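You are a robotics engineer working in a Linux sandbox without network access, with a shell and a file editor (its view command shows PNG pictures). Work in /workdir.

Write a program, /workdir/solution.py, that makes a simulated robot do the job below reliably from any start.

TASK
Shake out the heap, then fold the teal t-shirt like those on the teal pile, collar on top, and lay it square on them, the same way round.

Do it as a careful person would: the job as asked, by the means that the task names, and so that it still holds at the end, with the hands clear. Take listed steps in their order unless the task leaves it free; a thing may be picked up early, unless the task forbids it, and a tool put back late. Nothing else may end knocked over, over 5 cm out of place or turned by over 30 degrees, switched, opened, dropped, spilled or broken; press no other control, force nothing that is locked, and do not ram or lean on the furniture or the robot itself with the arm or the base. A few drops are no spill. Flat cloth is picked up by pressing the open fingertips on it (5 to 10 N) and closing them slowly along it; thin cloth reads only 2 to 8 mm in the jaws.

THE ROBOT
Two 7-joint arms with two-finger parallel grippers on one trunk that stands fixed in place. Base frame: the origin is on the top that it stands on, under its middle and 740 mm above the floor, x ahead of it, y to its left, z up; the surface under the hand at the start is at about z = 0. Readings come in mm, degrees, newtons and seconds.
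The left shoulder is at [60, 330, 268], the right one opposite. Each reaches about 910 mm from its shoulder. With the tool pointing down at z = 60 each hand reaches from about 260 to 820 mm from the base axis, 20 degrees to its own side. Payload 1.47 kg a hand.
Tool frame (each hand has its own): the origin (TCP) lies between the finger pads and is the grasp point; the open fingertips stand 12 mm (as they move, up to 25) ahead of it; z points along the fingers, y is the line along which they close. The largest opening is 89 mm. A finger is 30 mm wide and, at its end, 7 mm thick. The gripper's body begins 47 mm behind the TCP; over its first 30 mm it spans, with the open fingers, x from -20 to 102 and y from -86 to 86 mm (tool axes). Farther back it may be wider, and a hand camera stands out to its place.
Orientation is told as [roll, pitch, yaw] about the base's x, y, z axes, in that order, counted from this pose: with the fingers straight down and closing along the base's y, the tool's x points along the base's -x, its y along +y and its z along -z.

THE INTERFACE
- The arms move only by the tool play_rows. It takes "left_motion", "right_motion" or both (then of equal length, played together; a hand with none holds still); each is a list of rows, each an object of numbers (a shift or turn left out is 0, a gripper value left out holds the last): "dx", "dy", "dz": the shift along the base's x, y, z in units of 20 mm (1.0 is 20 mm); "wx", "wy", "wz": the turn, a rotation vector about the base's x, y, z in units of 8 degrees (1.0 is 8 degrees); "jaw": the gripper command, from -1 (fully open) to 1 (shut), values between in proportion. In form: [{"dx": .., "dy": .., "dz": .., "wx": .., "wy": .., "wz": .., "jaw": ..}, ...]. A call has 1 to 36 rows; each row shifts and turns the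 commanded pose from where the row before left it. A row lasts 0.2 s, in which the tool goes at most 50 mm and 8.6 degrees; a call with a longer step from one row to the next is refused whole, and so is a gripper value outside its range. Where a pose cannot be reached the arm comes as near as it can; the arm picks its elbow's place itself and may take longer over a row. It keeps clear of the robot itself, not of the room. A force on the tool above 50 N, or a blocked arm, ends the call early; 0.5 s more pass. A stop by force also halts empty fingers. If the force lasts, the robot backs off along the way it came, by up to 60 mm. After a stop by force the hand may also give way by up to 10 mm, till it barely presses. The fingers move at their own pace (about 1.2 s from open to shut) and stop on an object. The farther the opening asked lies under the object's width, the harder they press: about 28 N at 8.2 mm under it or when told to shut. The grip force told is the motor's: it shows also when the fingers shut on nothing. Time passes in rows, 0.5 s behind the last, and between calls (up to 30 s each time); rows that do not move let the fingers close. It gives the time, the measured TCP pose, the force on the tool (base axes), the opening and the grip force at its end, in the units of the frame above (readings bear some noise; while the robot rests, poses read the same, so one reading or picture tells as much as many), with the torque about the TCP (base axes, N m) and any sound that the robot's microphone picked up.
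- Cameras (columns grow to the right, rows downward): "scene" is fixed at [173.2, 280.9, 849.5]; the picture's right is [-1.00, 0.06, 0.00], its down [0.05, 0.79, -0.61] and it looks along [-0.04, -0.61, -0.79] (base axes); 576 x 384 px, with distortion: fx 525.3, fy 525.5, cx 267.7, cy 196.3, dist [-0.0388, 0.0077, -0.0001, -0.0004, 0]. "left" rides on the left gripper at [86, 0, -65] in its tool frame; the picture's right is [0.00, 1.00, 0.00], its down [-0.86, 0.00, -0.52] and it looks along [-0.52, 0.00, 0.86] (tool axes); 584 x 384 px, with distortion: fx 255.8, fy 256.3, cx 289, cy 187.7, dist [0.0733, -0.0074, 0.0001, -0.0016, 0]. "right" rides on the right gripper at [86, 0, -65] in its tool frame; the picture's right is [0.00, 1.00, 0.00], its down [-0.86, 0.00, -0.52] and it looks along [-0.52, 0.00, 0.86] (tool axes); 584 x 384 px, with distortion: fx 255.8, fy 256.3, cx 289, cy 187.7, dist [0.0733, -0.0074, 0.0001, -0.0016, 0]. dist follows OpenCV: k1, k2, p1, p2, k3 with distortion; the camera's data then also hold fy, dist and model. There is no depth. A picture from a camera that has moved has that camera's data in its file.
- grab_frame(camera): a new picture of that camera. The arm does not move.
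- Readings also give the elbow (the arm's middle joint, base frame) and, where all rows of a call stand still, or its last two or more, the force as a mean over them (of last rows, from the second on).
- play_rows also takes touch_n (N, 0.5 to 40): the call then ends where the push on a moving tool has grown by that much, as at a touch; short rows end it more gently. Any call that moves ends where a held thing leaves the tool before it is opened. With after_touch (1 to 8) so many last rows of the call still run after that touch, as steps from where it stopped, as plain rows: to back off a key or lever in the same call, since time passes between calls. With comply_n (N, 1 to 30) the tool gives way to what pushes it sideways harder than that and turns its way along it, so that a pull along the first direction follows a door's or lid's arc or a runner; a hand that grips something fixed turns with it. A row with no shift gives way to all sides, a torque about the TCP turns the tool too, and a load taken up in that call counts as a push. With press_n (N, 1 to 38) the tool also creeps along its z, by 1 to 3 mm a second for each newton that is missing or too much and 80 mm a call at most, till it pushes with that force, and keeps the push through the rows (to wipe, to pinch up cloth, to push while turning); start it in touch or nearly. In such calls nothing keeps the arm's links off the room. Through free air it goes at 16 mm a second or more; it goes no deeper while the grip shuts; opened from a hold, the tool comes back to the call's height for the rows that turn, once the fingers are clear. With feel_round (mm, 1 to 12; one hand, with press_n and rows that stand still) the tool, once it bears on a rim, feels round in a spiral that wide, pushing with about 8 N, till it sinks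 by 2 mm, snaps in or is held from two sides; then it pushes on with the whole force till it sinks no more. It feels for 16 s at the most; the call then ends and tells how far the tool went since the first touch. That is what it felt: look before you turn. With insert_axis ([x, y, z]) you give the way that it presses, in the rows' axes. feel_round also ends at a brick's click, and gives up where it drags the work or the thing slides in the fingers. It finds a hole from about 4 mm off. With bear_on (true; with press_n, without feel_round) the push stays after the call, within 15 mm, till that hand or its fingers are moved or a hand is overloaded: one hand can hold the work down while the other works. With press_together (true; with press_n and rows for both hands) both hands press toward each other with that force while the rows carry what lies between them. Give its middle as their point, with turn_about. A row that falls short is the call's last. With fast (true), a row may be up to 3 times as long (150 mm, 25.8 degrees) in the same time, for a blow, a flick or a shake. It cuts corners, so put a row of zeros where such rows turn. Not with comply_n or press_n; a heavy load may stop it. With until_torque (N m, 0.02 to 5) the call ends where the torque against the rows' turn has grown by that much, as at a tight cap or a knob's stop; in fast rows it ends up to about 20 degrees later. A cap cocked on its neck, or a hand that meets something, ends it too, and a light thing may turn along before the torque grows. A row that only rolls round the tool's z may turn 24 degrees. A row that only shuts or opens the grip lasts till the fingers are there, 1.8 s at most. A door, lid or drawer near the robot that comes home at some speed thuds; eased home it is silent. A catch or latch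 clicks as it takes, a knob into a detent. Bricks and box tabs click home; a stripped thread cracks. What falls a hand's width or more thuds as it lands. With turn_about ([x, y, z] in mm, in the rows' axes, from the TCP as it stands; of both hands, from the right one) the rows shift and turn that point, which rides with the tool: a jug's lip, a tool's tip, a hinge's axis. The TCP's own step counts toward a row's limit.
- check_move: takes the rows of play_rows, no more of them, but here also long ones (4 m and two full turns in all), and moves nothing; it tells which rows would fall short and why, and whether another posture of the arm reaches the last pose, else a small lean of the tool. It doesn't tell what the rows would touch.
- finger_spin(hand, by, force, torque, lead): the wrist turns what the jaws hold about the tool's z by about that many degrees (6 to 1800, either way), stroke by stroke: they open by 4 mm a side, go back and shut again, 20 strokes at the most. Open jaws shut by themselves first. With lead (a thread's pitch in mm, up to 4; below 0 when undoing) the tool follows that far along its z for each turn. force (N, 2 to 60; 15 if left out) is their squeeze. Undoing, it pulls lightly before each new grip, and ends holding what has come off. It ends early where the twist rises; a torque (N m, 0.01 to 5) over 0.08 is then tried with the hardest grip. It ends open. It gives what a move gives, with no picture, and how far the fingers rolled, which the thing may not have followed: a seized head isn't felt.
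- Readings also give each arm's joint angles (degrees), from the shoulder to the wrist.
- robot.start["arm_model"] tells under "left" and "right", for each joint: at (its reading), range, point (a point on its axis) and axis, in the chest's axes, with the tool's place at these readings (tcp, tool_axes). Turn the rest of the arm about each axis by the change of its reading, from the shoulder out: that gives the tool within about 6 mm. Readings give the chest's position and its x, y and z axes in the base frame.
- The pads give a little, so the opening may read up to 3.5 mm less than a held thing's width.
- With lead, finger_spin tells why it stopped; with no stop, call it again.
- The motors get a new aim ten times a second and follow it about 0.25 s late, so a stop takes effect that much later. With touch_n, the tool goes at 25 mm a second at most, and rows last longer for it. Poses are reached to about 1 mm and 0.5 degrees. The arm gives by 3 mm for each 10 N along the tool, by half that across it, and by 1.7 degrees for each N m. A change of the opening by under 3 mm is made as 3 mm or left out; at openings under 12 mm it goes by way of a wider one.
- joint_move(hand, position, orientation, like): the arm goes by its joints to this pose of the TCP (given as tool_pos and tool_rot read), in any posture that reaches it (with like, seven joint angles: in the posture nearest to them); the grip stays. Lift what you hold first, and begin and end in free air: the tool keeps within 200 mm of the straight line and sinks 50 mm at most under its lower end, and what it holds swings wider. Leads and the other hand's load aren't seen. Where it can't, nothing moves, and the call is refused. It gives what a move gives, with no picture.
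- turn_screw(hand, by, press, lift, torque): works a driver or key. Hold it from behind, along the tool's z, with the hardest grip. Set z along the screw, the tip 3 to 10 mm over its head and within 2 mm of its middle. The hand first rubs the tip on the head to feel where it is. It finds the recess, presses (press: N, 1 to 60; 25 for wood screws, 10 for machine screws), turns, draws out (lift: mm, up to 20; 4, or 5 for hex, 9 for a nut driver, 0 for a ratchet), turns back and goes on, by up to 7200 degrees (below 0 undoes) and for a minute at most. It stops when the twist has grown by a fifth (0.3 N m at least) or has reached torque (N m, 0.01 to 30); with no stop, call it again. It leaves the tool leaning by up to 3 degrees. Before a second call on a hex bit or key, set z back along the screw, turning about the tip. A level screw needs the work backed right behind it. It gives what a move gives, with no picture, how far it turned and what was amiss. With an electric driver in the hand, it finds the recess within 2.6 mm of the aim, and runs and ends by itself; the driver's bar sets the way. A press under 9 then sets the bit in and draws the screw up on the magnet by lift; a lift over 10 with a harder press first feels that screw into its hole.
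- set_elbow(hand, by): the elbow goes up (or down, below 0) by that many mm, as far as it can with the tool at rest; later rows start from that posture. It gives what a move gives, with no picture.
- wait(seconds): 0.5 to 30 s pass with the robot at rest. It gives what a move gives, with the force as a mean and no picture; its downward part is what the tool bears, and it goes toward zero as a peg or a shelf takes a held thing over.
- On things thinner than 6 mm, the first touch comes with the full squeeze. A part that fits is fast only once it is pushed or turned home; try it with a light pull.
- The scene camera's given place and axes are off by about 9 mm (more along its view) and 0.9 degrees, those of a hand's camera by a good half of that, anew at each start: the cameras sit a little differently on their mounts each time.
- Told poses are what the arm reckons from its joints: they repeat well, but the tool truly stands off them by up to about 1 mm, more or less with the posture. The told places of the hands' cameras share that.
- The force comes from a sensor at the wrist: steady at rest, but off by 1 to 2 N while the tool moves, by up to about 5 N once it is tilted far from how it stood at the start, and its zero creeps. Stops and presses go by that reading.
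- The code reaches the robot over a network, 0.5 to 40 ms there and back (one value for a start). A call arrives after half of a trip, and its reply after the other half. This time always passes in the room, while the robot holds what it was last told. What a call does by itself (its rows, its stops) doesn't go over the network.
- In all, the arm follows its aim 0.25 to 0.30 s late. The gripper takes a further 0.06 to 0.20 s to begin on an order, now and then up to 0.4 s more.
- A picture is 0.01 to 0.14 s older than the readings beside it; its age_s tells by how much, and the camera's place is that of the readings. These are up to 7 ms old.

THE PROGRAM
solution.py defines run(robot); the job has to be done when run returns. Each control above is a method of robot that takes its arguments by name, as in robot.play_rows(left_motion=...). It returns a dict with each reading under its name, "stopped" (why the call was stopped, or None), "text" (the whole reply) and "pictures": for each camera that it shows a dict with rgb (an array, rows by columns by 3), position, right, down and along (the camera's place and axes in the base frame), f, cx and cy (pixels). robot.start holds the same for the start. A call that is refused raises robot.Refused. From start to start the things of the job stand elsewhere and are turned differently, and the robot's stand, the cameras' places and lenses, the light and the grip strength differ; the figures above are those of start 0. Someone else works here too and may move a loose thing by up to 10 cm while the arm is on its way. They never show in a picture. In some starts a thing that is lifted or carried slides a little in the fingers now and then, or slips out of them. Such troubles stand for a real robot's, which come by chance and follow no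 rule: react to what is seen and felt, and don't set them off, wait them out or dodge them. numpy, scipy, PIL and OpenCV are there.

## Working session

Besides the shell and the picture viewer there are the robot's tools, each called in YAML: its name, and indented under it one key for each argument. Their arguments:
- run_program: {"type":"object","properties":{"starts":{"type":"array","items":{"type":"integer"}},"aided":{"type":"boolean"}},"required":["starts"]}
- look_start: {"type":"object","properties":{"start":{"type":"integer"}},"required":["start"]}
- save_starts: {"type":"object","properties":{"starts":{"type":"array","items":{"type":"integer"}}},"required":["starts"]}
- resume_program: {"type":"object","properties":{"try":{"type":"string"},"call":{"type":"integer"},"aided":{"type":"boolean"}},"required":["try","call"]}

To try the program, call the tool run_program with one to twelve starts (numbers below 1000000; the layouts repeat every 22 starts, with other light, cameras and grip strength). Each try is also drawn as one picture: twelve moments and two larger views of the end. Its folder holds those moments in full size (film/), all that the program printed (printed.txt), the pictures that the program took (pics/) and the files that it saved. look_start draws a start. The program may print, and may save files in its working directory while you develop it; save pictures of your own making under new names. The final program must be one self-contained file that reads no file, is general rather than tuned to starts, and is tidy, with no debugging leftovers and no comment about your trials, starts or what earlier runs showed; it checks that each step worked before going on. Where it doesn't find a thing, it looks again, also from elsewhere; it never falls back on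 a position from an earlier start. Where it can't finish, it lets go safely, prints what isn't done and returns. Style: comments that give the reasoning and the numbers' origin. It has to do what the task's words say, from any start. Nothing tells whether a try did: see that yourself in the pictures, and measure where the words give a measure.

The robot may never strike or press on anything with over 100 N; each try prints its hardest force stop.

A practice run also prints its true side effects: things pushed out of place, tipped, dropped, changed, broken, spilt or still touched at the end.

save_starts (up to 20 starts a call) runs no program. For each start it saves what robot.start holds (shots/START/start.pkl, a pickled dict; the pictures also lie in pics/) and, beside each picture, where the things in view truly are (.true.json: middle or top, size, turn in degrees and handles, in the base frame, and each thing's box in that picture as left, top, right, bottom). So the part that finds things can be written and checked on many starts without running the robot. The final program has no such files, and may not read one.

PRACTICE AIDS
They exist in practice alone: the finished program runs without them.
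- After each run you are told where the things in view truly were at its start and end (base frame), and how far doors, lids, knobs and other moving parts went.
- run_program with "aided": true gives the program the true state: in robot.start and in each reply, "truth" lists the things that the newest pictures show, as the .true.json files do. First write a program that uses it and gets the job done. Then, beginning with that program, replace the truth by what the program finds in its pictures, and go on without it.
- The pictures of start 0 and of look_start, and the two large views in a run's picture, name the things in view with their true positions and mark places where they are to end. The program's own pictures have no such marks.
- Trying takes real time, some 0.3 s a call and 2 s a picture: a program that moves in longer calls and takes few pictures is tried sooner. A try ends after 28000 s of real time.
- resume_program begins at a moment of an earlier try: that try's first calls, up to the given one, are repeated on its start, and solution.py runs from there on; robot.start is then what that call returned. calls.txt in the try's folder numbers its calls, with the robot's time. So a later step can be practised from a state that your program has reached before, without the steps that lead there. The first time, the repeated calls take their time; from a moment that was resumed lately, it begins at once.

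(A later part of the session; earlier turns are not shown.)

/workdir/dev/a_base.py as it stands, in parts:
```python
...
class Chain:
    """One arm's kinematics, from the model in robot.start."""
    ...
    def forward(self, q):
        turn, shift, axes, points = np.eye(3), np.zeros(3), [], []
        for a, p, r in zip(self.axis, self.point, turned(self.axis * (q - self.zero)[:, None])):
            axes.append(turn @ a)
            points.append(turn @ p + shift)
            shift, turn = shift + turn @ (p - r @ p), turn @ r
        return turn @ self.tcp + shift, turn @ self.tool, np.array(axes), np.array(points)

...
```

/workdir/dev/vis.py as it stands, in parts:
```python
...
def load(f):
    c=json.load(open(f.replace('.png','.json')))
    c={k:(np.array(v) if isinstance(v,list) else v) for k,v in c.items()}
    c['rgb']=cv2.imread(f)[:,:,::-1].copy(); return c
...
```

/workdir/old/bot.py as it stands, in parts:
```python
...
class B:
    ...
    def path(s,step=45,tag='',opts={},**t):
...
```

View /workdir/pics/b.png

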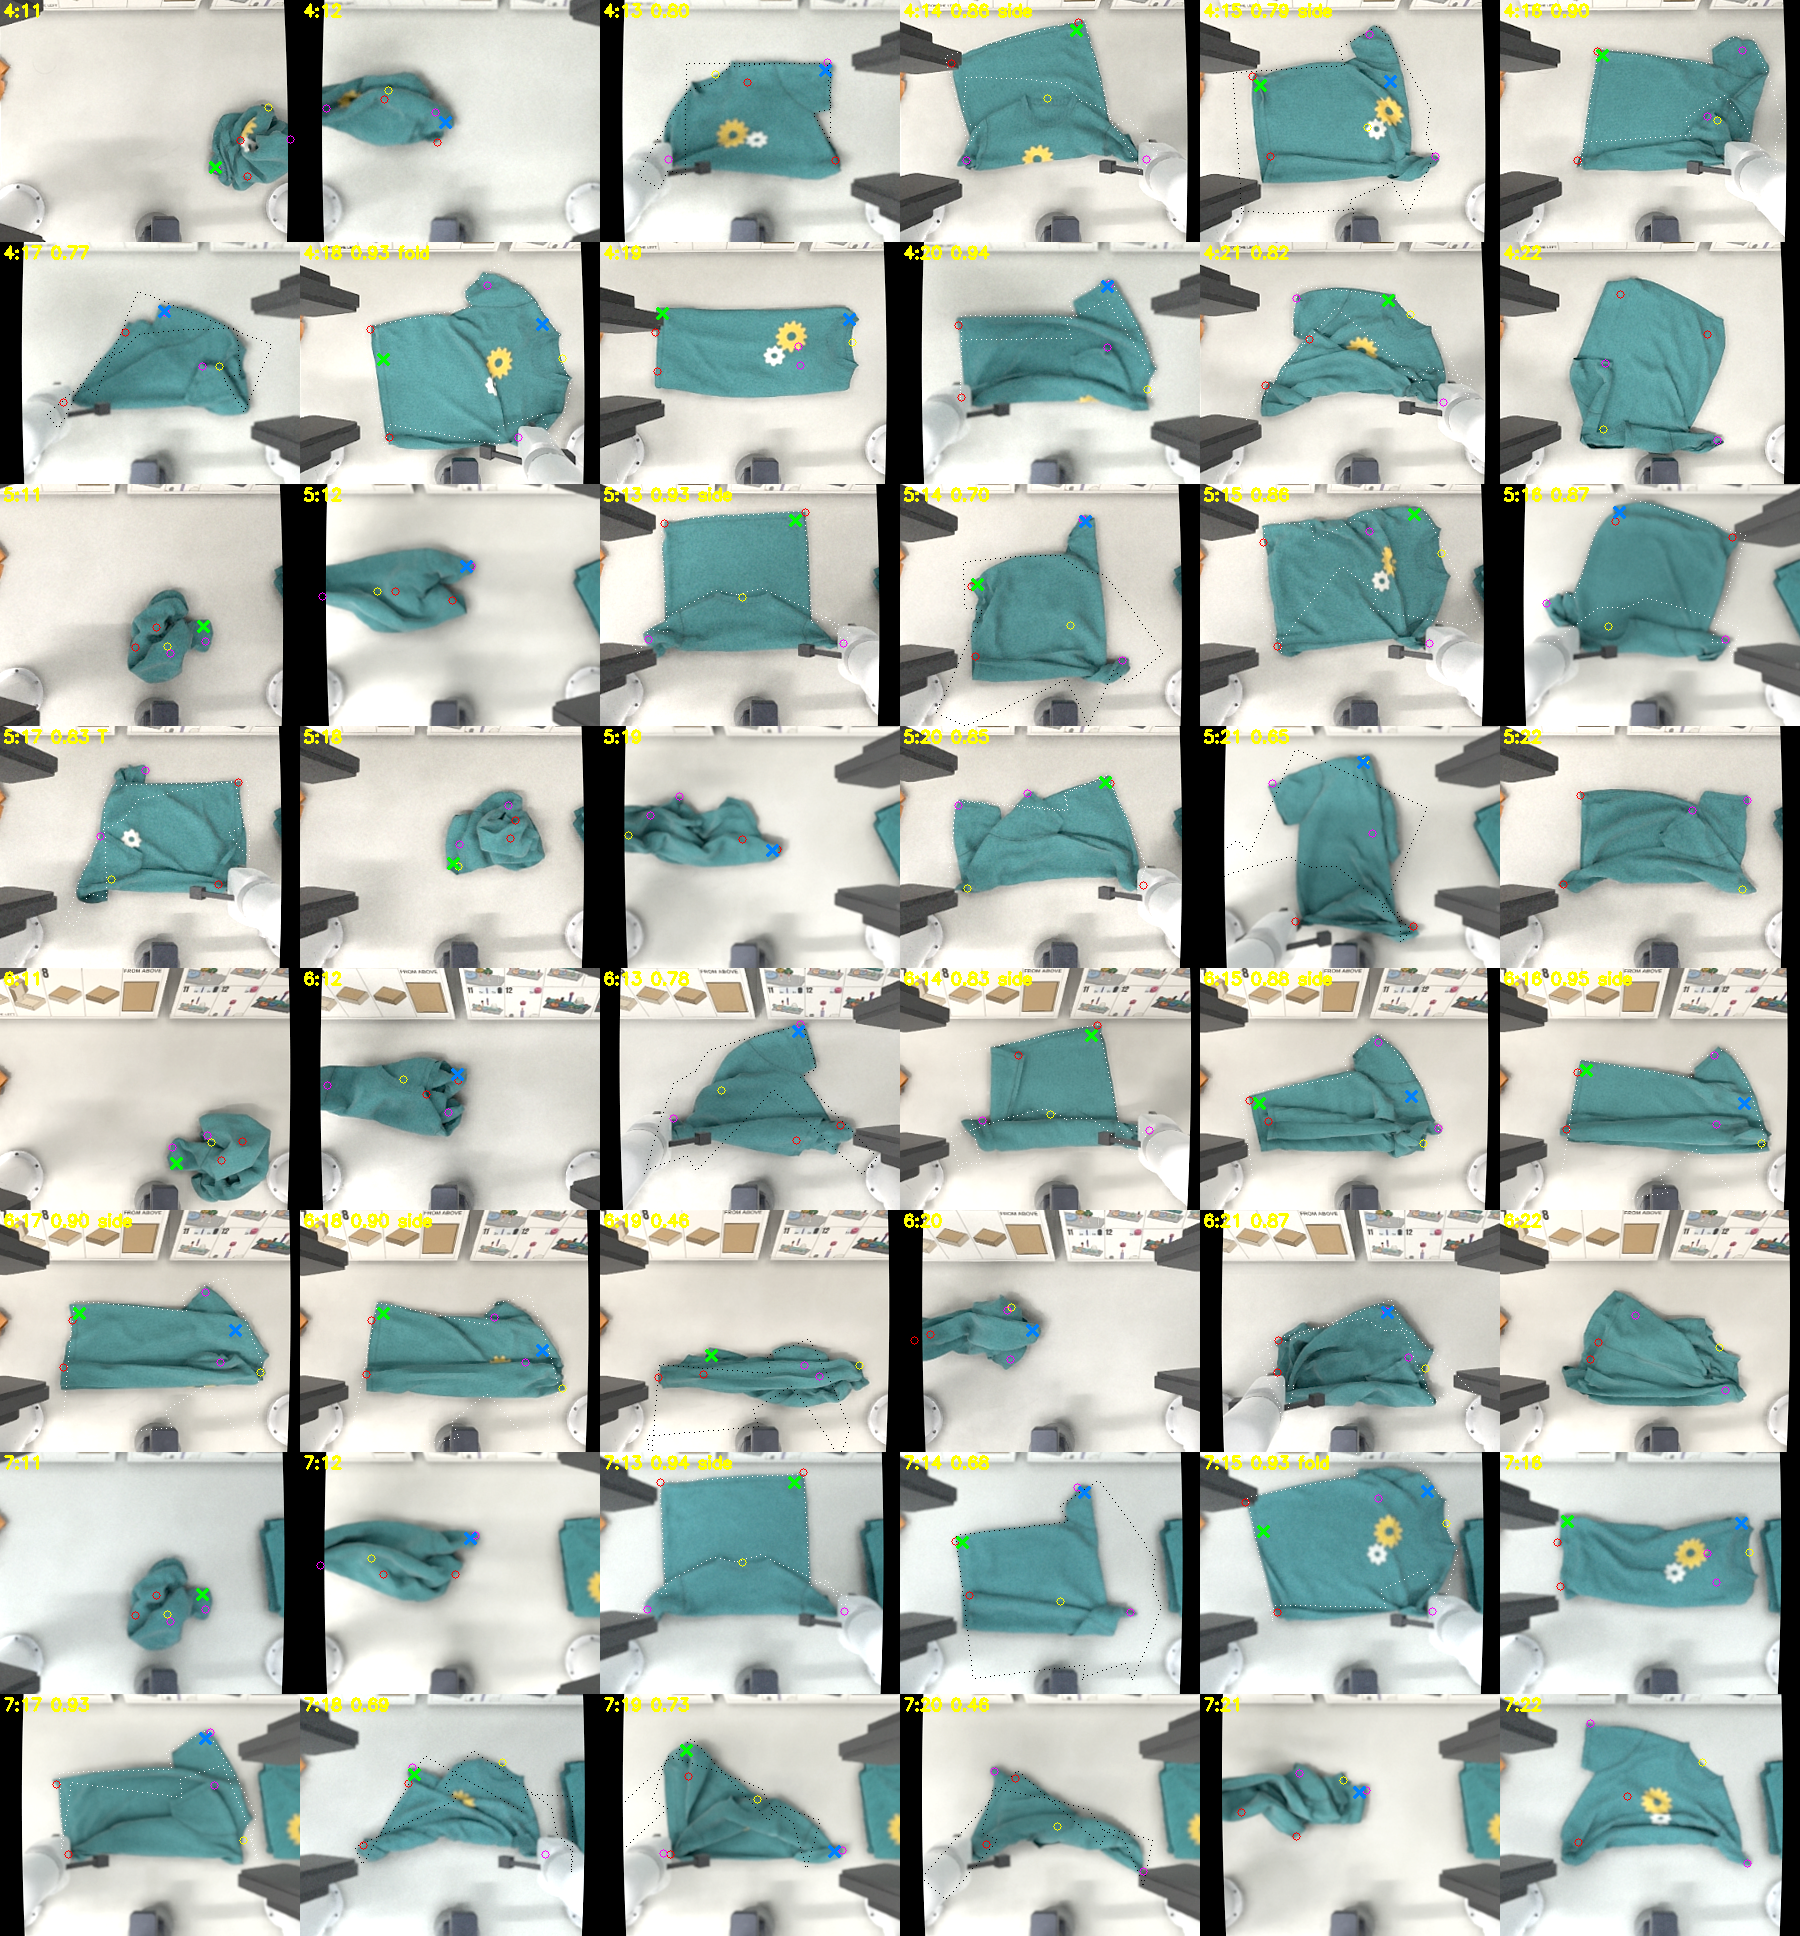

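View /workdir/pics/a.png

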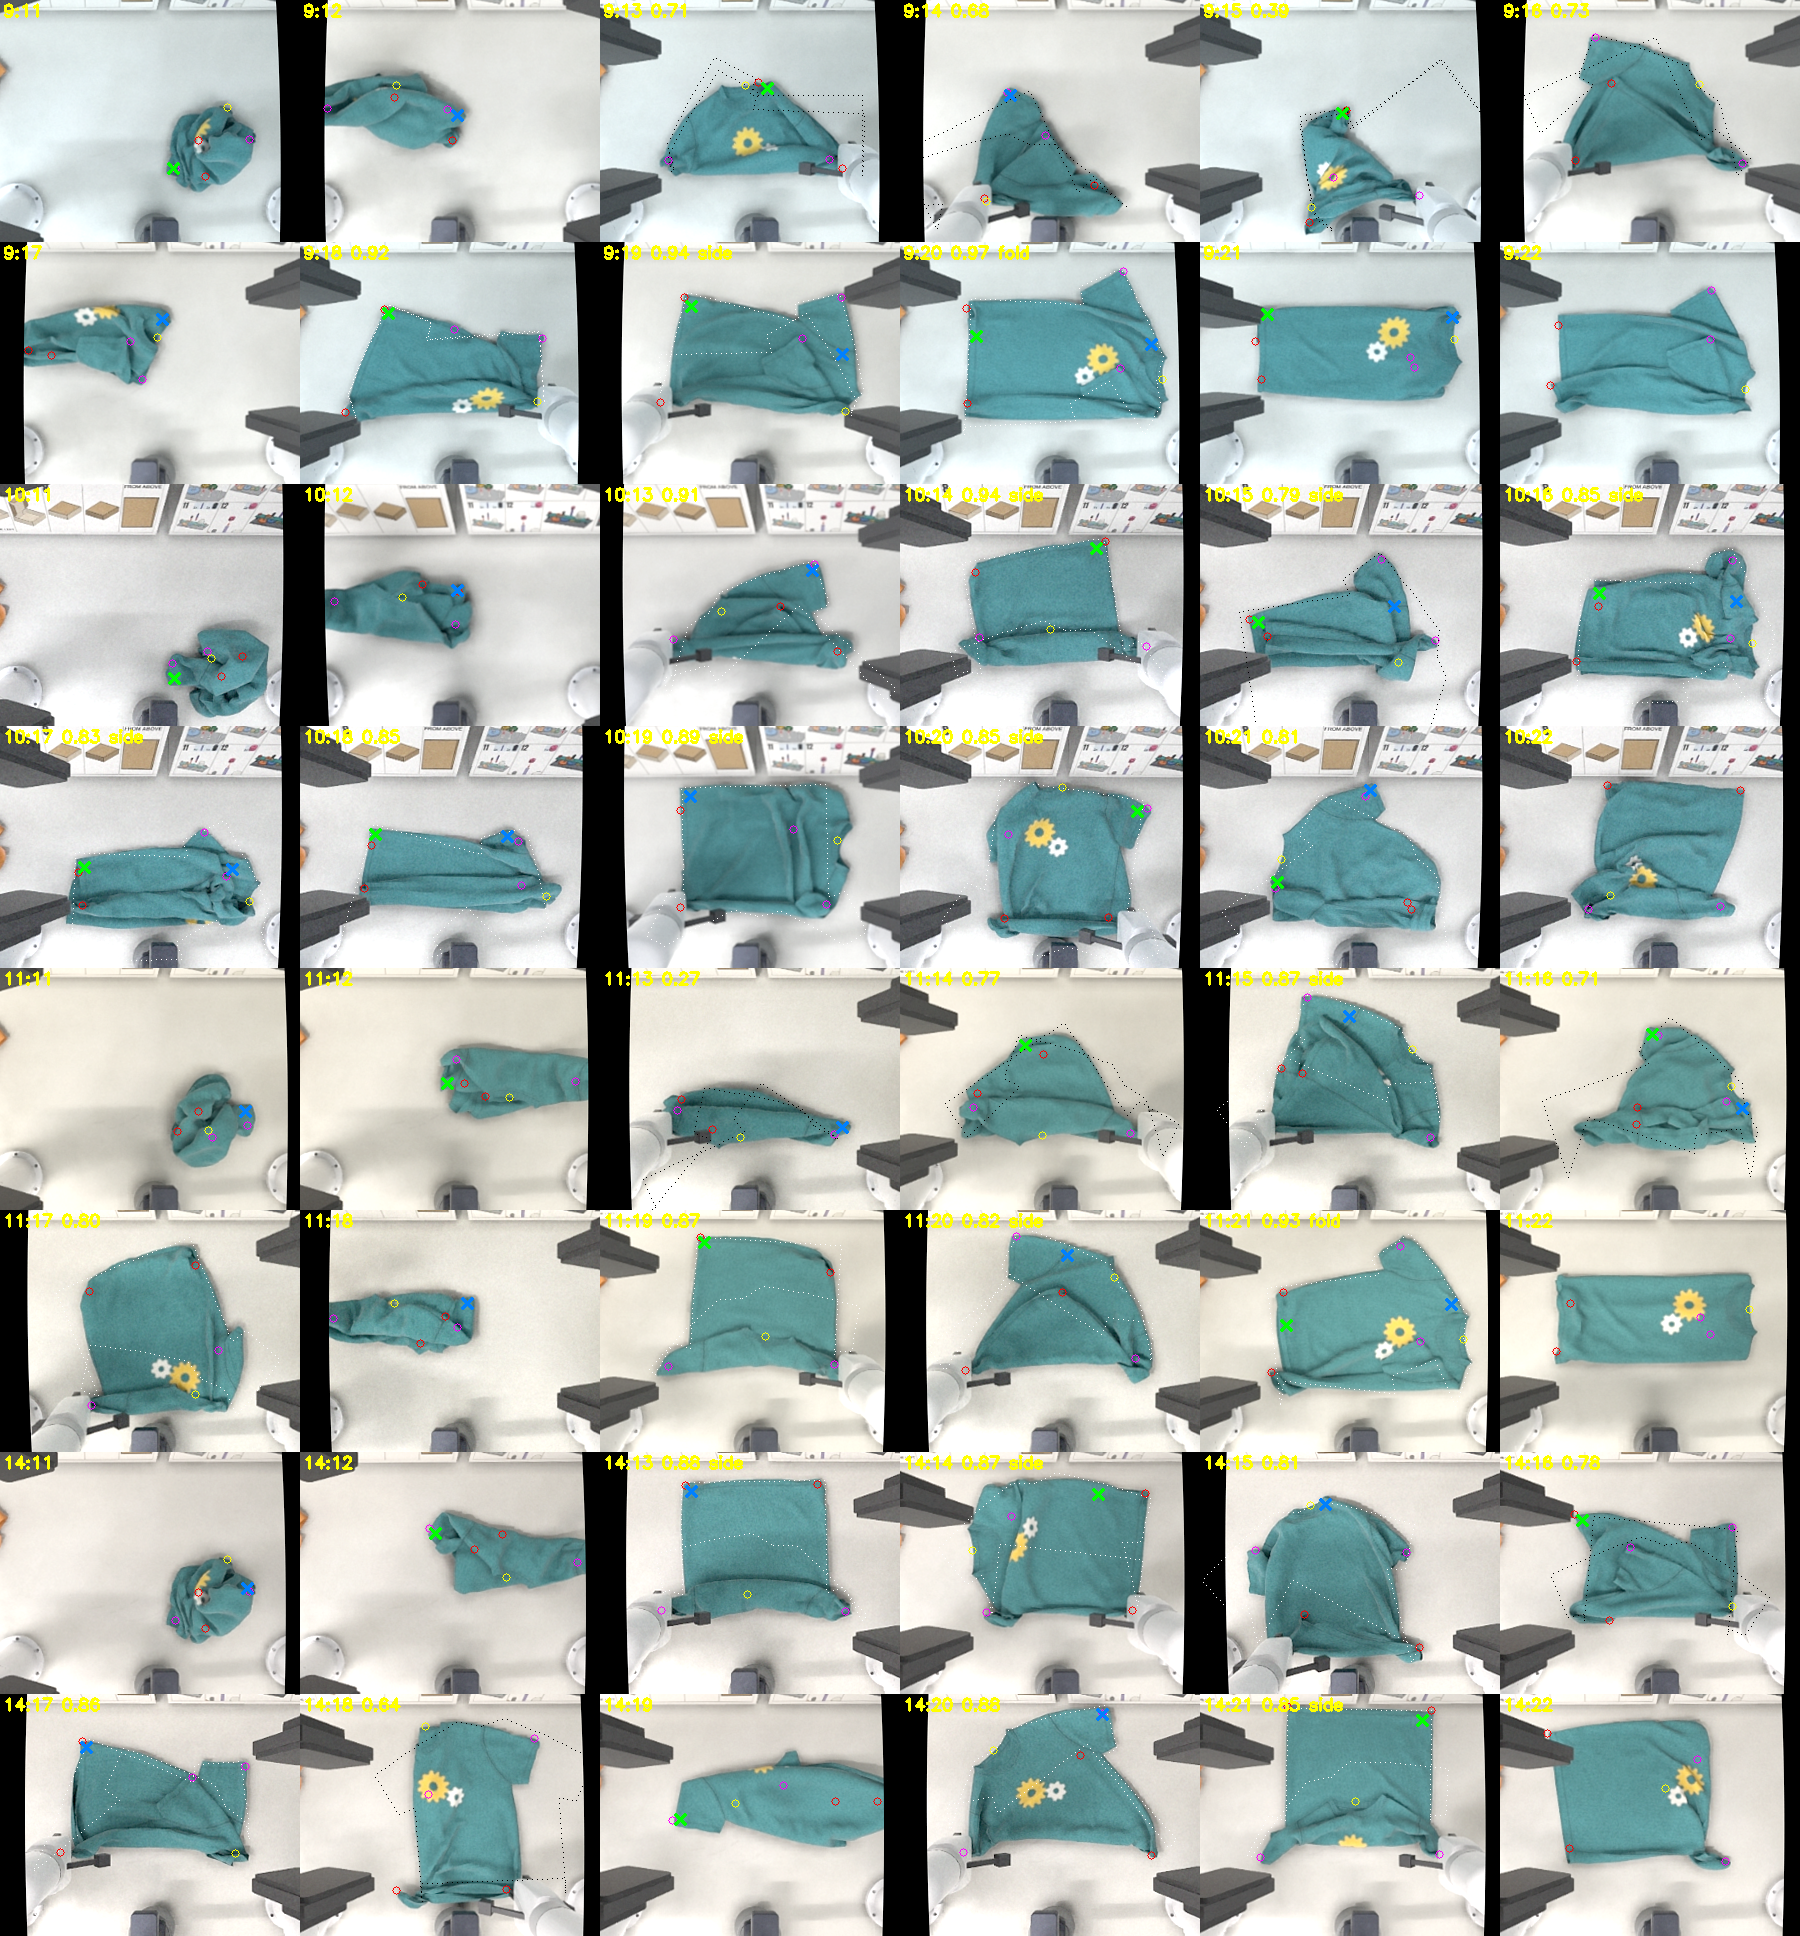

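```bash
cd /workdir; grep -n -B14 -A6 "forearm" runs/024_start5/log.txt | cut -c1-200 | head -60; tail -12 runs/024_start4/log.txt | cut -c1-250; grep "^#\|^look" runs/017_start14/log.txt | cut -c1-200; grep -h "# lay" runs/024_start{6,1,9}/log.txt
```

```text
267-# spot [-150.  448.] [433.   67.1] [ 35.6 -30.6 -23.2] 0.74
268-# trail right
269-[1673|229.7|c109] play 8 {}
270-     l <[329. 400. 400.] 90 [ -1. -20.]> F [-0.1, 0.3, 0.2] gap 48.4 0.2 [74, -74, -41, 115, -29, 113, -53]
271-     r <[ 178. -174.   43.] -90 [  0. -12.]> F [0.7, 0.4, 0.8] gap 6.1 9.5 [74, -26, -20, 174, -22, 43, -15]
272-[1713|233.9|c110] play 18 {}
273-     l <[330. 400. 400.] 90 [ -1. -20.]> F [-0.2, 0.2, -0.1] gap 48.4 0.0 [74, -74, -41, 115, -30, 113, -53]
274-     r <[300.  60. 661.] -90 [ 0. 49.]> F [-0.4, -1.0, -0.8] gap 6.1 9.4 [94, -21, -33, 82, 13, 73, -31]
275-[1730|236.0|c111] play 7 {'fast': True}
276-     l <[330. 400. 400.] 90 [ -1. -20.]> F [-0.3, 0.3, 0.0] gap 48.4 0.1 [74, -74, -41, 115, -30, 113, -53]
277-     r <[300.  60. 662.] -90 [ 0. 50.]> F [-0.5, -1.2, -1.0] gap 6.1 9.7 [94, -21, -33, 82, 13, 72, -31]
278-[1778|242.0|c112] play 20 {}
279-     l <[330. 400. 400.] 90 [ -1. -20.]> F [-0.3, 0.5, 0.1] gap 48.4 0.1 [74, -74, -41, 115, -30, 113, -53]
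280-     r <[ 303. -158.  332.] -90 [-0. 27.]> F [0.2, -0.3, -0.5] gap 6.1 9.5 [67, -60, -33, 144, -9, 70, -44]
281:  !!  ['the right forearm leant on something, up to 155 N', 'hardest press of base, trunk or arm so far: 155 N', 'stopped in row 16 (right hand): the arm was blocked (forearm on something outside)
282:# trouble a move ended early: stopped in row 16 (right hand): the arm was blocked (forearm on something outside); the commanded pose is now the measured one
283-[1799|243.9|c114] play 6 {}
284-     l <[330. 400. 400.] 90 [ -0. -20.]> F [-0.2, 0.5, 0.2] gap 48.4 0.1 [74, -74, -41, 115, -30, 113, -53]
285-     r <[ 303. -158.   70.] -90 [0. 0.]> F [0.5, 0.1, 0.8] gap 6.1 9.5 [70, -19, -39, 162, -21, 34, -40]
286-  !!  ['hardest press of base, trunk or arm so far: 155 N']
287-[1811|245.3|c115] play 1 {}
288-     l <[330. 400. 400.] 90 [ -1. -20.]> F [-0.3, 0.5, 0.2] gap 48.4 0.0 [74, -74, -41, 115, -30, 113, -53]
--
290-  !!  ['hardest press of base, trunk or arm so far: 155 N']
291-[1824|247.4|c117] play 7 {}
292-     l <[299. 270. 289.] 90 [-1.  0.]> F [-0.3, -0.2, 0.0] gap 48.4 0.1 [75, -64, -36, 142, -32, 97, -36]
293-     r <[ 299. -270.  290.] -90 [0. 0.]> F [0.3, 0.4, 0.5] gap 47.6 0.0 [58, -56, -28, 144, -23, 89, -48]
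294-  !!  ['hardest press of base, trunk or arm so far: 155 N']
295-[1826|249.7|c119] play 9 {}
296-     l <[279. 170. 530.] 90 [ -0. -31.]> F [-0.2, 0.5, 0.2] gap 48.4 0.0 [88, -57, -28, 108, -10, 95, -28]
297-     r <[ 300. -270.  290.] -90 [0. 0.]> F [0.7, 0.5, 0.1] gap 47.6 0.0 [59, -56, -28, 143, -23, 89, -48]
298-  !!  ['hardest press of base, trunk or arm so far: 155 N']
299-look 18 c120 [[291, -135, 51], [333, -148, 2], [276, -13, 1], [370, -131, 1]] neck [224.0, -10.0, 12.0] 0.19
300-# lie area 31 print 0.0
301-[1829|252.8|c122] play 6 {}
302-     l <[279. 170. 529.] 90 [ -1. -31.]> F [-0.1, 0.3, 0.3] gap 48.4 0.1 [88, -57, -28, 109, -10, 95, -28]
303-     r <[ 311. -328.  288.] -89 [-0.  9.]> F [0.4, -0.1, 0.0] gap 47.6 0.0 [51, -63, -37, 143, -24, 89, -60]
304:  !!  ['the right forearm leant on something, up to 97 N', 'hardest press of base, trunk or arm so far: 155 N', 'stopped in row 5 (right hand): the arm was blocked (forearm on something outside); 
305-[1831|255.1|c124] play 5 {}
306-     l <[279. 170. 529.] 90 [ -1. -31.]> F [0.0, 0.0, 0.1] gap 48.4 0.1 [88, -57, -28, 109, -10, 95, -28]
307-     r <[ 318. -360.  289.] -90 [-1. 14.]> F [0.2, -0.2, 0.2] gap 47.6 0.2 [46, -62, -41, 141, -23, 89, -68]
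308:  !!  ['the right forearm leant on something, up to 60 N', 'hardest press of base, trunk or arm so far: 155 N', 'stopped in row 4 (right hand): the arm was blocked (forearm on something outside); 
309-[1832|256.7|c125] swing [ 14. -47.  -0. 145.  -0.  82. -76.]
310-     l <[279. 171. 529.] 90 [ -1. -31.]> F [0.1, 0.1, 0.1] gap 48.4 0.1 [88, -57, -28, 109, -10, 95, -28]
311-     r <[ 300. -270.  290.] -90 [-0. -0.]> F [0.4, 0.0, 0.4] gap 47.6 0.1 [13, -47, 1, 145, 0, 82, -76]
312-  !!  ['hardest press of base, trunk or arm so far: 155 N']
313-[1834|258.8|c126] play 4 {}
314-     l <[279. 170. 529.] 90 [ -1. -31.]> F [0.0, 0.1, 0.2] gap 48.4 0.0 [88, -57, -28, 109, -10, 95, -28]
     l <[383. 449.  38.] 90 [0. 0.]> F [-1.2, 0.0, 4.9] gap 8.9 23.0 [67, -95, -86, 147, -90, 97, -56]
     r <[ 299. -270.  291.] -90 [-0. -0.]> F [-0.4, -0.2, -0.4] gap 48.0 0.1 [69, -61, -33, 142, -28, 94, -41]
[2842|376.3|c183] play 19 {}
     l <[ 451. -112.   44.] 90 [ 0. -0.]> F [0.1, -0.5, 3.1] gap 6.7 20.4 [175, -79, -97, 93, -79, 83, -3]
     r <[ 299. -270.  291.] -90 [-0. -0.]> F [-0.2, -0.4, -0.4] gap 48.0 0.0 [69, -61, -33, 142, -28, 94, -41]
[2867|378.3|c184] play 1 {}
     l <[ 450. -111.   43.] 90 [ 0. -0.]> F [0.0, -0.2, -0.1] gap 88.8 0.1 [175, -79, -97, 93, -79, 82, -3]
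     r <[ 299. -270.  291.] -90 [-0. -0.]> F [-0.2, -0.5, -0.4] gap 48.0 0.1 [69, -61, -33, 142, -28, 94, -41]
[2875|379.5|c185] play 3 {}
     l <[ 452. -110.  140.] 90 [ 0. -0.]> F [-0.2, -0.2, -0.2] gap 88.8 0.2 [175, -73, -89, 90, -73, 91, -4]
     r <[ 299. -270.  291.] -90 [-0. -0.]> F [-0.2, -0.5, -0.3] gap 48.0 0.1 [69, -61, -33, 142, -28, 94, -41]
  !!  ['left hand out of reach, approached as far as the arm can: row 3 (row 3: joint 1 at its end (1 is at the shoulder); short by 32.0 mm and 0.0 degrees)']
look 14 c2 [[165, -197, 6], [341, -257, 7], [445, 61, 1], [98, 177, 28]] neck [222.0, 198.0, 2.0] 0.72
# lie area 126 print 2596.0 [168.2 189.2  16.4 -23.4   7.1] 0.915 [[211, 82], [128, 468]]
# spot [-112.  446.] [ 282.4 -221.4] [-14.3  18.1] 0.86
# spot [-112.   50.] [356.1 139. ] [ 26.7 -16. ] 0.97
# pinch {'left': <[356. 139.  31.] 85 [0. 0.]>, 'right': <[ 282. -221.   31.] -95 [-0. -0.]>}
look 15 c14 [[254, -230, 2], [352, -219, 2], [295, 162, 6], [353, 108, 7]] neck [264.0, 238.0, 2.0] 0.53
# block <[297.   3.] 90.0 [464. 200.] 0.98 11> [87.5 32.4] 888
# pinch {'left': <[219.   7.  31.] 0 [0. 0.]>, 'right': <[375.   7.  31.] -180 [-0. -0.]>}
look 16 c23 [[246, -96, 2], [391, -71, 2], [322, -31, 12], [298, -7, 26]] neck [260.0, -46.0, 2.0] 0.3
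# block <[303.  20.] 90.0 [231. 221.] 0.99 7> None 0
# pinch {'right': <[303. 113.  34.] -180 [-12.  -0.]>}
look 17 c30 [[354, -477, 108], [346, -590, 107], [345, -515, 173], [346, -498, 203]] neck [391.0, -531.0, 140.0] 0.1
look 18 c31 [[352, -473, 108], [344, -585, 107], [346, -514, 173], [346, -497, 203]] neck [392.0, -528.0, 140.0] 0.11
look 19 c36 [[319, -477, 48], [290, -597, 49], [257, -522, 52], [227, -496, 58]] neck [282.0, -538.0, 82.0] 0.24
# result [<[ 223. -506.] -9.0 [246. 199.] 0.97 6>] <[ 241. -502.] -7.1 [223. 198.] 0.98 4>
look 20 c37 [[319, -477, 48], [290, -597, 49], [257, -522, 52], [227, -496, 58]] neck [282.0, -538.0, 82.0] 0.24
# lay 438.1 350.0 170.0 95.34 False
# lay 474.01 350.0 170.0 95.34 False
# lay 367.62 480.89 170.0 226.23 True
# lay 419.2 400.46 170.0 145.81 True
# lay 408.4 400.46 170.0 145.81 True
# lay 382.41 400.46 170.0 145.81 True
# lay 406.7 400.46 170.0 145.81 True
# lay 344.0 350.0 130.0 55.34 False
# lay 344.81 350.0 130.0 55.34 False
# lay 440.3 350.0 170.0 42.95 False
# lay 465.41 350.0 170.0 42.95 False
# lay 377.11 477.14 170.0 170.08 True
# lay 392.2 400.46 170.0 93.41 True
# lay 413.5 350.0 170.0 42.95 False
# lay 437.11 350.0 170.0 42.95 False
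# lay 273.02 450.0 90.0 62.95 False
# lay 430.22 350.0 170.0 42.95 False
# lay 287.23 450.0 90.0 62.95 False
# lay 394.9 350.0 175.37 0.0 False
# lay 311.8 450.0 90.0 14.63 False
# lay 289.21 450.0 90.0 14.63 False
# lay 460.41 350.0 175.37 0.0 False
# lay 432.71 350.0 175.37 0.0 False
# lay 450.91 350.0 175.37 0.0 False
# lay 393.6 400.46 170.0 45.09 True
# lay 440.31 350.0 175.37 0.0 False
```

```bash
cd /workdir; cat > dev/elbow.py <<'E'
"""lowest y of the right arm's elbow at each logged call"""
import sys,re,glob,pickle; sys.path.insert(0,'/workdir/dev')
from a_base import *
st=pickle.load(open('/workdir/shots/0/start.pkl','rb')); C=Chain(st['arm_model']['right'],np.array(st['chest position']))
for d in sorted(glob.glob(f'/workdir/runs/{sys.argv[1]}_start*')):
    out=[]; call=None
    for l in open(d+'/log.txt'):
        m=re.match(r'\[\d+\|[\d.]+\|c(\d+)',l)
        if m: call=m.group(1)
        m=re.match(r'\s+r (<.*>) F.*\[([-\d, ]+)\]$',l)
        if m:
            q=np.array(eval(m.group(2)),float); p=C.forward(q)[3]
            out.append((round(p[:,1].min()),int(p[:,1].argmin()),call,m.group(1),q.astype(int).tolist()))
    out.sort(); print(d[-7:],out[:2])
E
python dev/elbow.py 024
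```

```text
_start0 [(-488, 4, '130', '<[ 329. -401.  398.] -90 [ 0. 20.]>', [28, -43, -36, 118, -4, 98, -90]), (-488, 4, '132', '<[ 329. -401.  398.] -90 [ 0. 19.]>', [28, -43, -36, 118, -4, 98, -89])]
_start1 [(-519, 2, '171', '<[ 300. -270.  290.] -90 [0. 0.]>', [53, -54, -26, 144, -20, 87, -51]), (-519, 2, '173', '<[ 300. -270.  290.] -90 [ 0. -0.]>', [53, -54, -26, 144, -21, 87, -51])]
start10 [(-501, 2, '172', '<[ 300. -270.  289.] -90 [-0. -0.]>', [48, -52, -23, 144, -18, 86, -55]), (-501, 2, '174', '<[ 300. -270.  289.] -90 [-0. -0.]>', [48, -52, -23, 144, -18, 86, -55])]
start11 [(-531, 2, '162', '<[ 300. -271.  290.] -90 [ 0. -0.]>', [57, -55, -27, 144, -22, 89, -49]), (-497, 5, '118', '<[ 331. -401.  400.] -90 [ 0. 20.]>', [44, -51, -41, 117, -12, 100, -79])]
start14 [(-607, 2, '168', '<[ 299. -270.  290.] -90 [-0.  0.]>', [85, -72, -38, 141, -37, 103, -28]), (-607, 2, '170', '<[ 299. -270.  290.] -90 [ 0. -0.]>', [85, -72, -38, 141, -37, 103, -28])]
_start2 [(-493, 4, '157', '<[ 330. -400.  400.] -90 [-0. 20.]>', [40, -49, -40, 118, -9, 100, -82]), (-493, 4, '158', '<[ 330. -400.  400.] -90 [-0. 20.]>', [40, -49, -40, 118, -9, 100, -82])]
_start3 [(-582, 2, '163', '<[ 280. -171.  530.] -90 [-0. 31.]>', [96, -60, -28, 108, -16, 97, -22]), (-576, 2, '150', '<[ 300. -270.  290.] -90 [ 0. -0.]>', [72, -62, -34, 142, -30, 95, -39])]
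_start4 [(-569, 2, '174', '<[ 299. -270.  291.] -90 [-0. -0.]>', [69, -61, -33, 142, -28, 94, -41]), (-569, 2, '176', '<[ 299. -270.  291.] -90 [-0. -0.]>', [69, -61, -33, 142, -28, 94, -41])]
_start5 [(-563, 2, '112', '<[ 303. -158.  332.] -90 [-0. 27.]>', [67, -60, -33, 144, -9, 70, -44]), (-538, 2, '119', '<[ 300. -270.  290.] -90 [0. 0.]>', [59, -56, -28, 143, -23, 89, -48])]
_start6 [(-477, 4, '135', '<[ 329. -402.  401.] -90 [ 0. 20.]>', [19, -39, -31, 118, 1, 99, -95]), (-477, 5, '137', '<[ 329. -401.  401.] -90 [ 0. 19.]>', [19, -39, -31, 118, 0, 99, -95])]
_start7 [(-581, 2, '134', '<[ 224. -178.  214.] -90 [1. 4.]>', [74, -63, -26, 161, -23, 77, -25]), (-569, 2, '136', '<[ 225. -178.  212.] -89 [1. 4.]>', [69, -61, -23, 162, -19, 75, -29])]
_start9 [(-594, 2, '169', '<[ 300. -270.  291.] -90 [0. 0.]>', [78, -67, -37, 142, -34, 99, -34]), (-594, 2, '171', '<[ 300. -270.  290.] -90 [ 0. -0.]>', [78, -67, -37, 142, -34, 98, -34])]
```

```bash
cd /workdir; grep -B4 "# lay" runs/024_start6/log.txt | grep "^#" | cut -c1-200 | head -24; grep -h "can:" runs/024_start*/log.txt | sed 's/[0-9.]\+/N/g' | cut -c1-120 | sort | uniq -c | sort -rn | head -20; grep -h -A3 "# lay" runs/013_start{10,16}/log.txt | cut -c1-150 | head -40
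```

```text
# can: hands too near
# can: hands too near
# can: hands too near
# lay 438.1 350.0 170.0 95.34 False
# can: hands too near
# can: hands too near
# can: hands too near
# lay 474.01 350.0 170.0 95.34 False
# can: hands too near
# can: hands too near
# can: hands too near
# lay 367.62 480.89 170.0 226.23 True
# can: hands too near
# can: hands too near
# can: hands too near
# lay 419.2 400.46 170.0 145.81 True
# can: hands too near
# can: hands too near
# can: hands too near
# lay 408.4 400.46 170.0 145.81 True
# can: hands too near
# can: hands too near
# can: hands too near
# lay 382.41 400.46 170.0 145.81 True
    127 # can: hands too near
     36 # can: left hand would fall short: row N (row N: the arm is stretched; short by N mm and N degrees; no clear posture rea
      2 # can: right hand would fall short: row N (row N: the arm is stretched; short by N mm and N degrees; no clear posture re
      2   !!  ['left hand out of reach, approached as far as the arm can: row N (row N: the arm is stretched; short by N mm and 
      1   !!  ['left hand out of reach, approached as far as the arm can: row N (row N: joint N at its end (N is at the shoulder
# lay 447.2 350 131.68 65.9
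[546|105.1|c51] play 19 {}
     l <[139. 224.  43.] 90 [ 0. 25.]> F [0.1, -2.0, 0.3] gap 6.5 21.9 [39, -32, 38, 176, 12, 54, -31]
     r <[ 140. -224.   43.] -90 [  0. -25.]> F [0.7, 2.0, -0.8] gap 7.1 20.0 [39, -31, 37, 176, 11, 54, -31]
--
# lay 330.63 480 117.26 181.48
[766|131.0|c64] play 19 {}
     l <[146. 174.  42.] 90 [ 0. 16.]> F [-0.1, -0.7, 0.6] gap 4.1 27.7 [46, -26, 27, 174, 7, 45, -27]
     r <[ 103. -157.   42.] -90 [ -0. -16.]> F [1.2, 1.3, 0.8] gap 7.1 20.7 [39, -31, 50, 172, 28, 50, -31]
--
# lay 411.0 371.0 138.87 94.09
[973|158.6|c77] play 19 {}
     l <[168. 214.  43.] 90 [ 0. 22.]> F [-0.3, -2.0, 1.2] gap 4.4 3.4 [40, -27, 24, 175, 0, 49, -30]
     r <[ 125. -196.   43.] -90 [  0. -24.]> F [1.8, 2.2, 0.2] gap 4.4 8.9 [39, -29, 43, 173, 15, 54, -29]
--
# lay 411.51 371.0 138.88 94.1
[1150|185.0|c90] play 19 {}
     l <[169. 215.  43.] 90 [ 0. 21.]> F [-0.4, -2.6, 0.5] gap 4.1 27.5 [42, -27, 22, 175, -1, 48, -29]
     r <[ 125. -197.   43.] -90 [  0. -23.]> F [1.7, 2.8, 1.1] gap 5.4 4.0 [42, -28, 38, 173, 13, 53, -27]
--
# lay 415.6 371.0 138.96 94.18
[1330|209.1|c103] play 19 {}
     l <[168. 216.  43.] 90 [ 0. 22.]> F [0.5, -2.1, 1.8] gap 4.1 27.7 [44, -26, 20, 175, -3, 49, -28]
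     r <[ 126. -199.   43.] -90 [  0. -24.]> F [1.3, 2.6, 1.3] gap 4.1 28.3 [42, -28, 38, 173, 12, 53, -26]
--
# lay 507.3 350 217.06 151.29
[1696|260.0|c127] play 17 {}
     l <[225. 254.  42.] 90 [ 0. 17.]> F [0.3, -0.9, -0.2] gap 4.1 28.2 [36, -28, 2, 178, -19, 43, -37]
     r <[ 225. -254.   42.] -90 [ -0. -17.]> F [0.9, 0.6, 0.7] gap 6.5 8.6 [25, -29, 16, 178, -8, 41, -45]
--
# lay 425.71 460 142.12 186.35
[1911|285.6|c140] play 20 {}
     l <[150. 213.  42.] 90 [ 0. 24.]> F [0.2, -2.5, 0.0] gap 4.1 28.4 [53, -25, 15, 175, -4, 51, -21]
     r <[ 150. -213.   44.] -90 [  0. -24.]> F [1.6, 2.3, 1.9] gap 6.5 8.3 [33, -30, 41, 174, 12, 52, -34]
--
# lay 434.5 460 115.72 158.75
[572|108.2|c57] play 19 {}
     l <[124. 218.  43.] 90 [ 0. 25.]> F [0.3, -2.4, 0.1] gap 6.9 15.8 [47, -30, 33, 176, 10, 55, -25]
     r <[ 124. -218.   43.] -90 [  0. -25.]> F [0.2, 1.4, 0.4] gap 4.8 20.1 [46, -30, 33, 176, 10, 55, -25]
--
```

```bash
cd /workdir; for s in 0 1 4 7 9 11; do echo start $s; grep "^#\|^look" runs/024_start$s/log.txt | awk '/^look/{last=$0} /# pinch/{p=$0} /hold fold/{print last; print p; f=1; next} f&&/^look/{print; getline; print; f=0}' | cut -c1-170; done; python dev/orth.py 024:1:16 024:1:17 024:4:18 024:4:19 024:9:20 024:9:21 024:11:21 024:11:22 024:0:18 024:0:19 2>&1 | tail -3; cat dev/orth.py
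```

```text
start 0
look 17 c107 [[131, -202, 15], [355, -158, 2], [404, 164, 1], [226, 158, 15]] neck [200.0, 223.0, 25.0] 0.66
# pinch {'left': <[263. 250.  31.] 96 [-0.  0.]>, 'right': <[ 304. -143.   31.] -84 [ 0. -0.]>}
look 18 c119 [[228, -237, 2], [357, -215, 6], [260, 141, 1], [279, 101, 1]] neck [306.0, 239.0, 2.0] 0.56
# block <[299.   0.] 90.5 [466. 216.]> fill 0.98 out 10 gear [ 89.8 -13.8] [ 6 83 73 19 42 81]
start 1
look 16 c94 [[379, 207, 2], [190, 205, 13], [214, -160, 6], [427, -143, 1]] neck [218.0, -248.0, 2.0] 0.66
# pinch {'right': <[ 305. -217.   31.] -91 [-0. -0.]>, 'left': <[311. 191.  31.] 89 [0. 0.]>}
look 17 c106 [[346, 232, 5], [237, 233, 2], [258, -117, 1], [256, -146, 7]] neck [311.0, -231.0, 2.0] 0.57
# block <[295.  -1.] -91.6 [461. 218.]> fill 0.97 out 13 gear [89.8 45.9] [ 18 100  95  30  41 270]
start 4
look 18 c120 [[351, 201, 2], [92, 155, 9], [90, -155, 23], [455, -80, 8]] neck [281.0, -259.0, 2.0] 0.82
# pinch {'right': <[ 362. -212.   31.] -78 [ 0. -0.]>, 'left': <[279. 170.  31.] 102 [-0.  0.]>}
look 19 c135 [[342, 237, 5], [249, 232, 2], [310, -107, 7], [263, -110, 9]] neck [318.0, -236.0, 2.0] 0.54
# block <[297.  -1.] -90.5 [464. 203.]> fill 0.99 out 11 gear [87.2 37.5] [  5  15  81  15  29 221]
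start 7
look 15 c81 [[439, 260, 2], [176, 184, 9], [177, -188, 19], [448, -58, 1]] neck [389.0, -222.0, 2.0] 0.79
# pinch {'right': <[ 466. -175.   31.] -76 [ 0. -0.]>, 'left': <[369. 218.  31.] 104 [-0.  0.]>}
look 16 c96 [[344, 232, 9], [237, 224, 2], [316, -128, 1], [247, -150, 5]] neck [319.0, -228.0, 2.0] 0.49
# block <[297.  -4.] -91.9 [451. 200.]> fill 0.95 out 14 gear [83.7 23.4] [ 64  41 103  49  11 138]
start 9
look 20 c144 [[401, 210, 2], [172, 208, 8], [256, -159, 14], [489, -166, 8]] neck [229.0, -261.0, 2.0] 0.74
# pinch {'right': <[ 315. -233.   31.] -93 [-0. -0.]>, 'left': <[334. 186.  31.] 87 [0. 0.]>}
look 21 c156 [[321, 236, 6], [231, 222, 2], [284, -134, 1], [258, -144, 5]] neck [327.0, -240.0, 2.0] 0.56
# block <[296.  -6.] -91.3 [467. 216.]> fill 0.99 out 15 gear [88.  49.9] [  7  85 107  14  32 294]
start 11
look 21 c163 [[363, 170, 10], [169, 199, 14], [244, -158, 7], [472, -112, 1]] neck [250.0, -263.0, 3.0] 0.7
# pinch {'right': <[ 333. -233.   31.] -83 [ 0. -0.]>, 'left': <[282. 162.  31.] 97 [-0.  0.]>}
look 22 c178 [[335, 201, 2], [221, 235, 2], [301, -110, 5], [261, -134, 5]] neck [322.0, -228.0, 2.0] 0.54
# lie area 92 print 3588.0
import sys,glob,pickle,cv2,numpy as np
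sys.path.insert(0,'/workdir/dev')
import vis
# usage: orth.py run:start:v ... [-s scale] 
args=sys.argv[1:]; s=1.0; cols=3; X=(0,620); Y=(-330,330); z=3
def opt(k):
    if k in args:
        i=args.index(k); v=args[i+1]; del args[i:i+2]; return v
s=float(opt('-s') or 1); cols=int(opt('-c') or 3); z=float(opt('-z') or 3); grid=not opt('-n')
x=opt('-x'); X=tuple(map(float,x.split(','))) if x else X
y=opt('-y'); Y=tuple(map(float,y.split(','))) if y else Y
ims=[];lab=[]
for a in args:
    r,sts,vs=a.split(':')
    for st in (sts.split(',') if sts!='*' else sorted([d.split('start')[-1] for d in glob.glob(f'/workdir/runs/{r}_start*')],key=lambda t:int(t.split('_')[0]))):
      for v in vs.split(','):
        fs=sorted(glob.glob(f'/workdir/runs/{r}_start{st}/v*.pkl')); v=int(v)
        try: f=fs[v-1 if v>0 else v]
        except IndexError: continue
        c,t,*m=pickle.load(open(f,'rb'))
        if m:
            from b_view import View
            V=View(c,m[0]); c=dict(c,position=V.at,right=V.axes[0],down=V.axes[1],along=V.axes[2])
        im=vis.ortho(c,z,X,Y,s,grid)
        im=np.clip(255*(im/max(60,np.percentile(im,85)*1.1))**.8,0,255).astype(np.uint8)
        for q in t or []:
            if q['name']=='teal t-shirt':
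                for k,p in enumerate(q['own_corners']+[q['neck']]):
                    cv2.circle(im,(int((Y[1]-p[1])/s),int((X[1]-p[0])/s)),4,[(0,0,255),(0,0,255),(255,0,255),(255,0,255),(0,255,255)][k],1)
        ims.append(im); lab.append(f'{r}:{st}:{f[-7:-4]}')
vis.sheet(ims,cols,'/workdir/pics/a.png',labels=lab)
```

```bash
cd /workdir; python dev/orth.py 024:1:16,17 024:4:18,19 024:9:20,21 024:11:21,22 024:0:18,19 017:14:1,2 -c 4 -s 1.25 -x 60,520 -y -300,300
```

```text
(no output)
```

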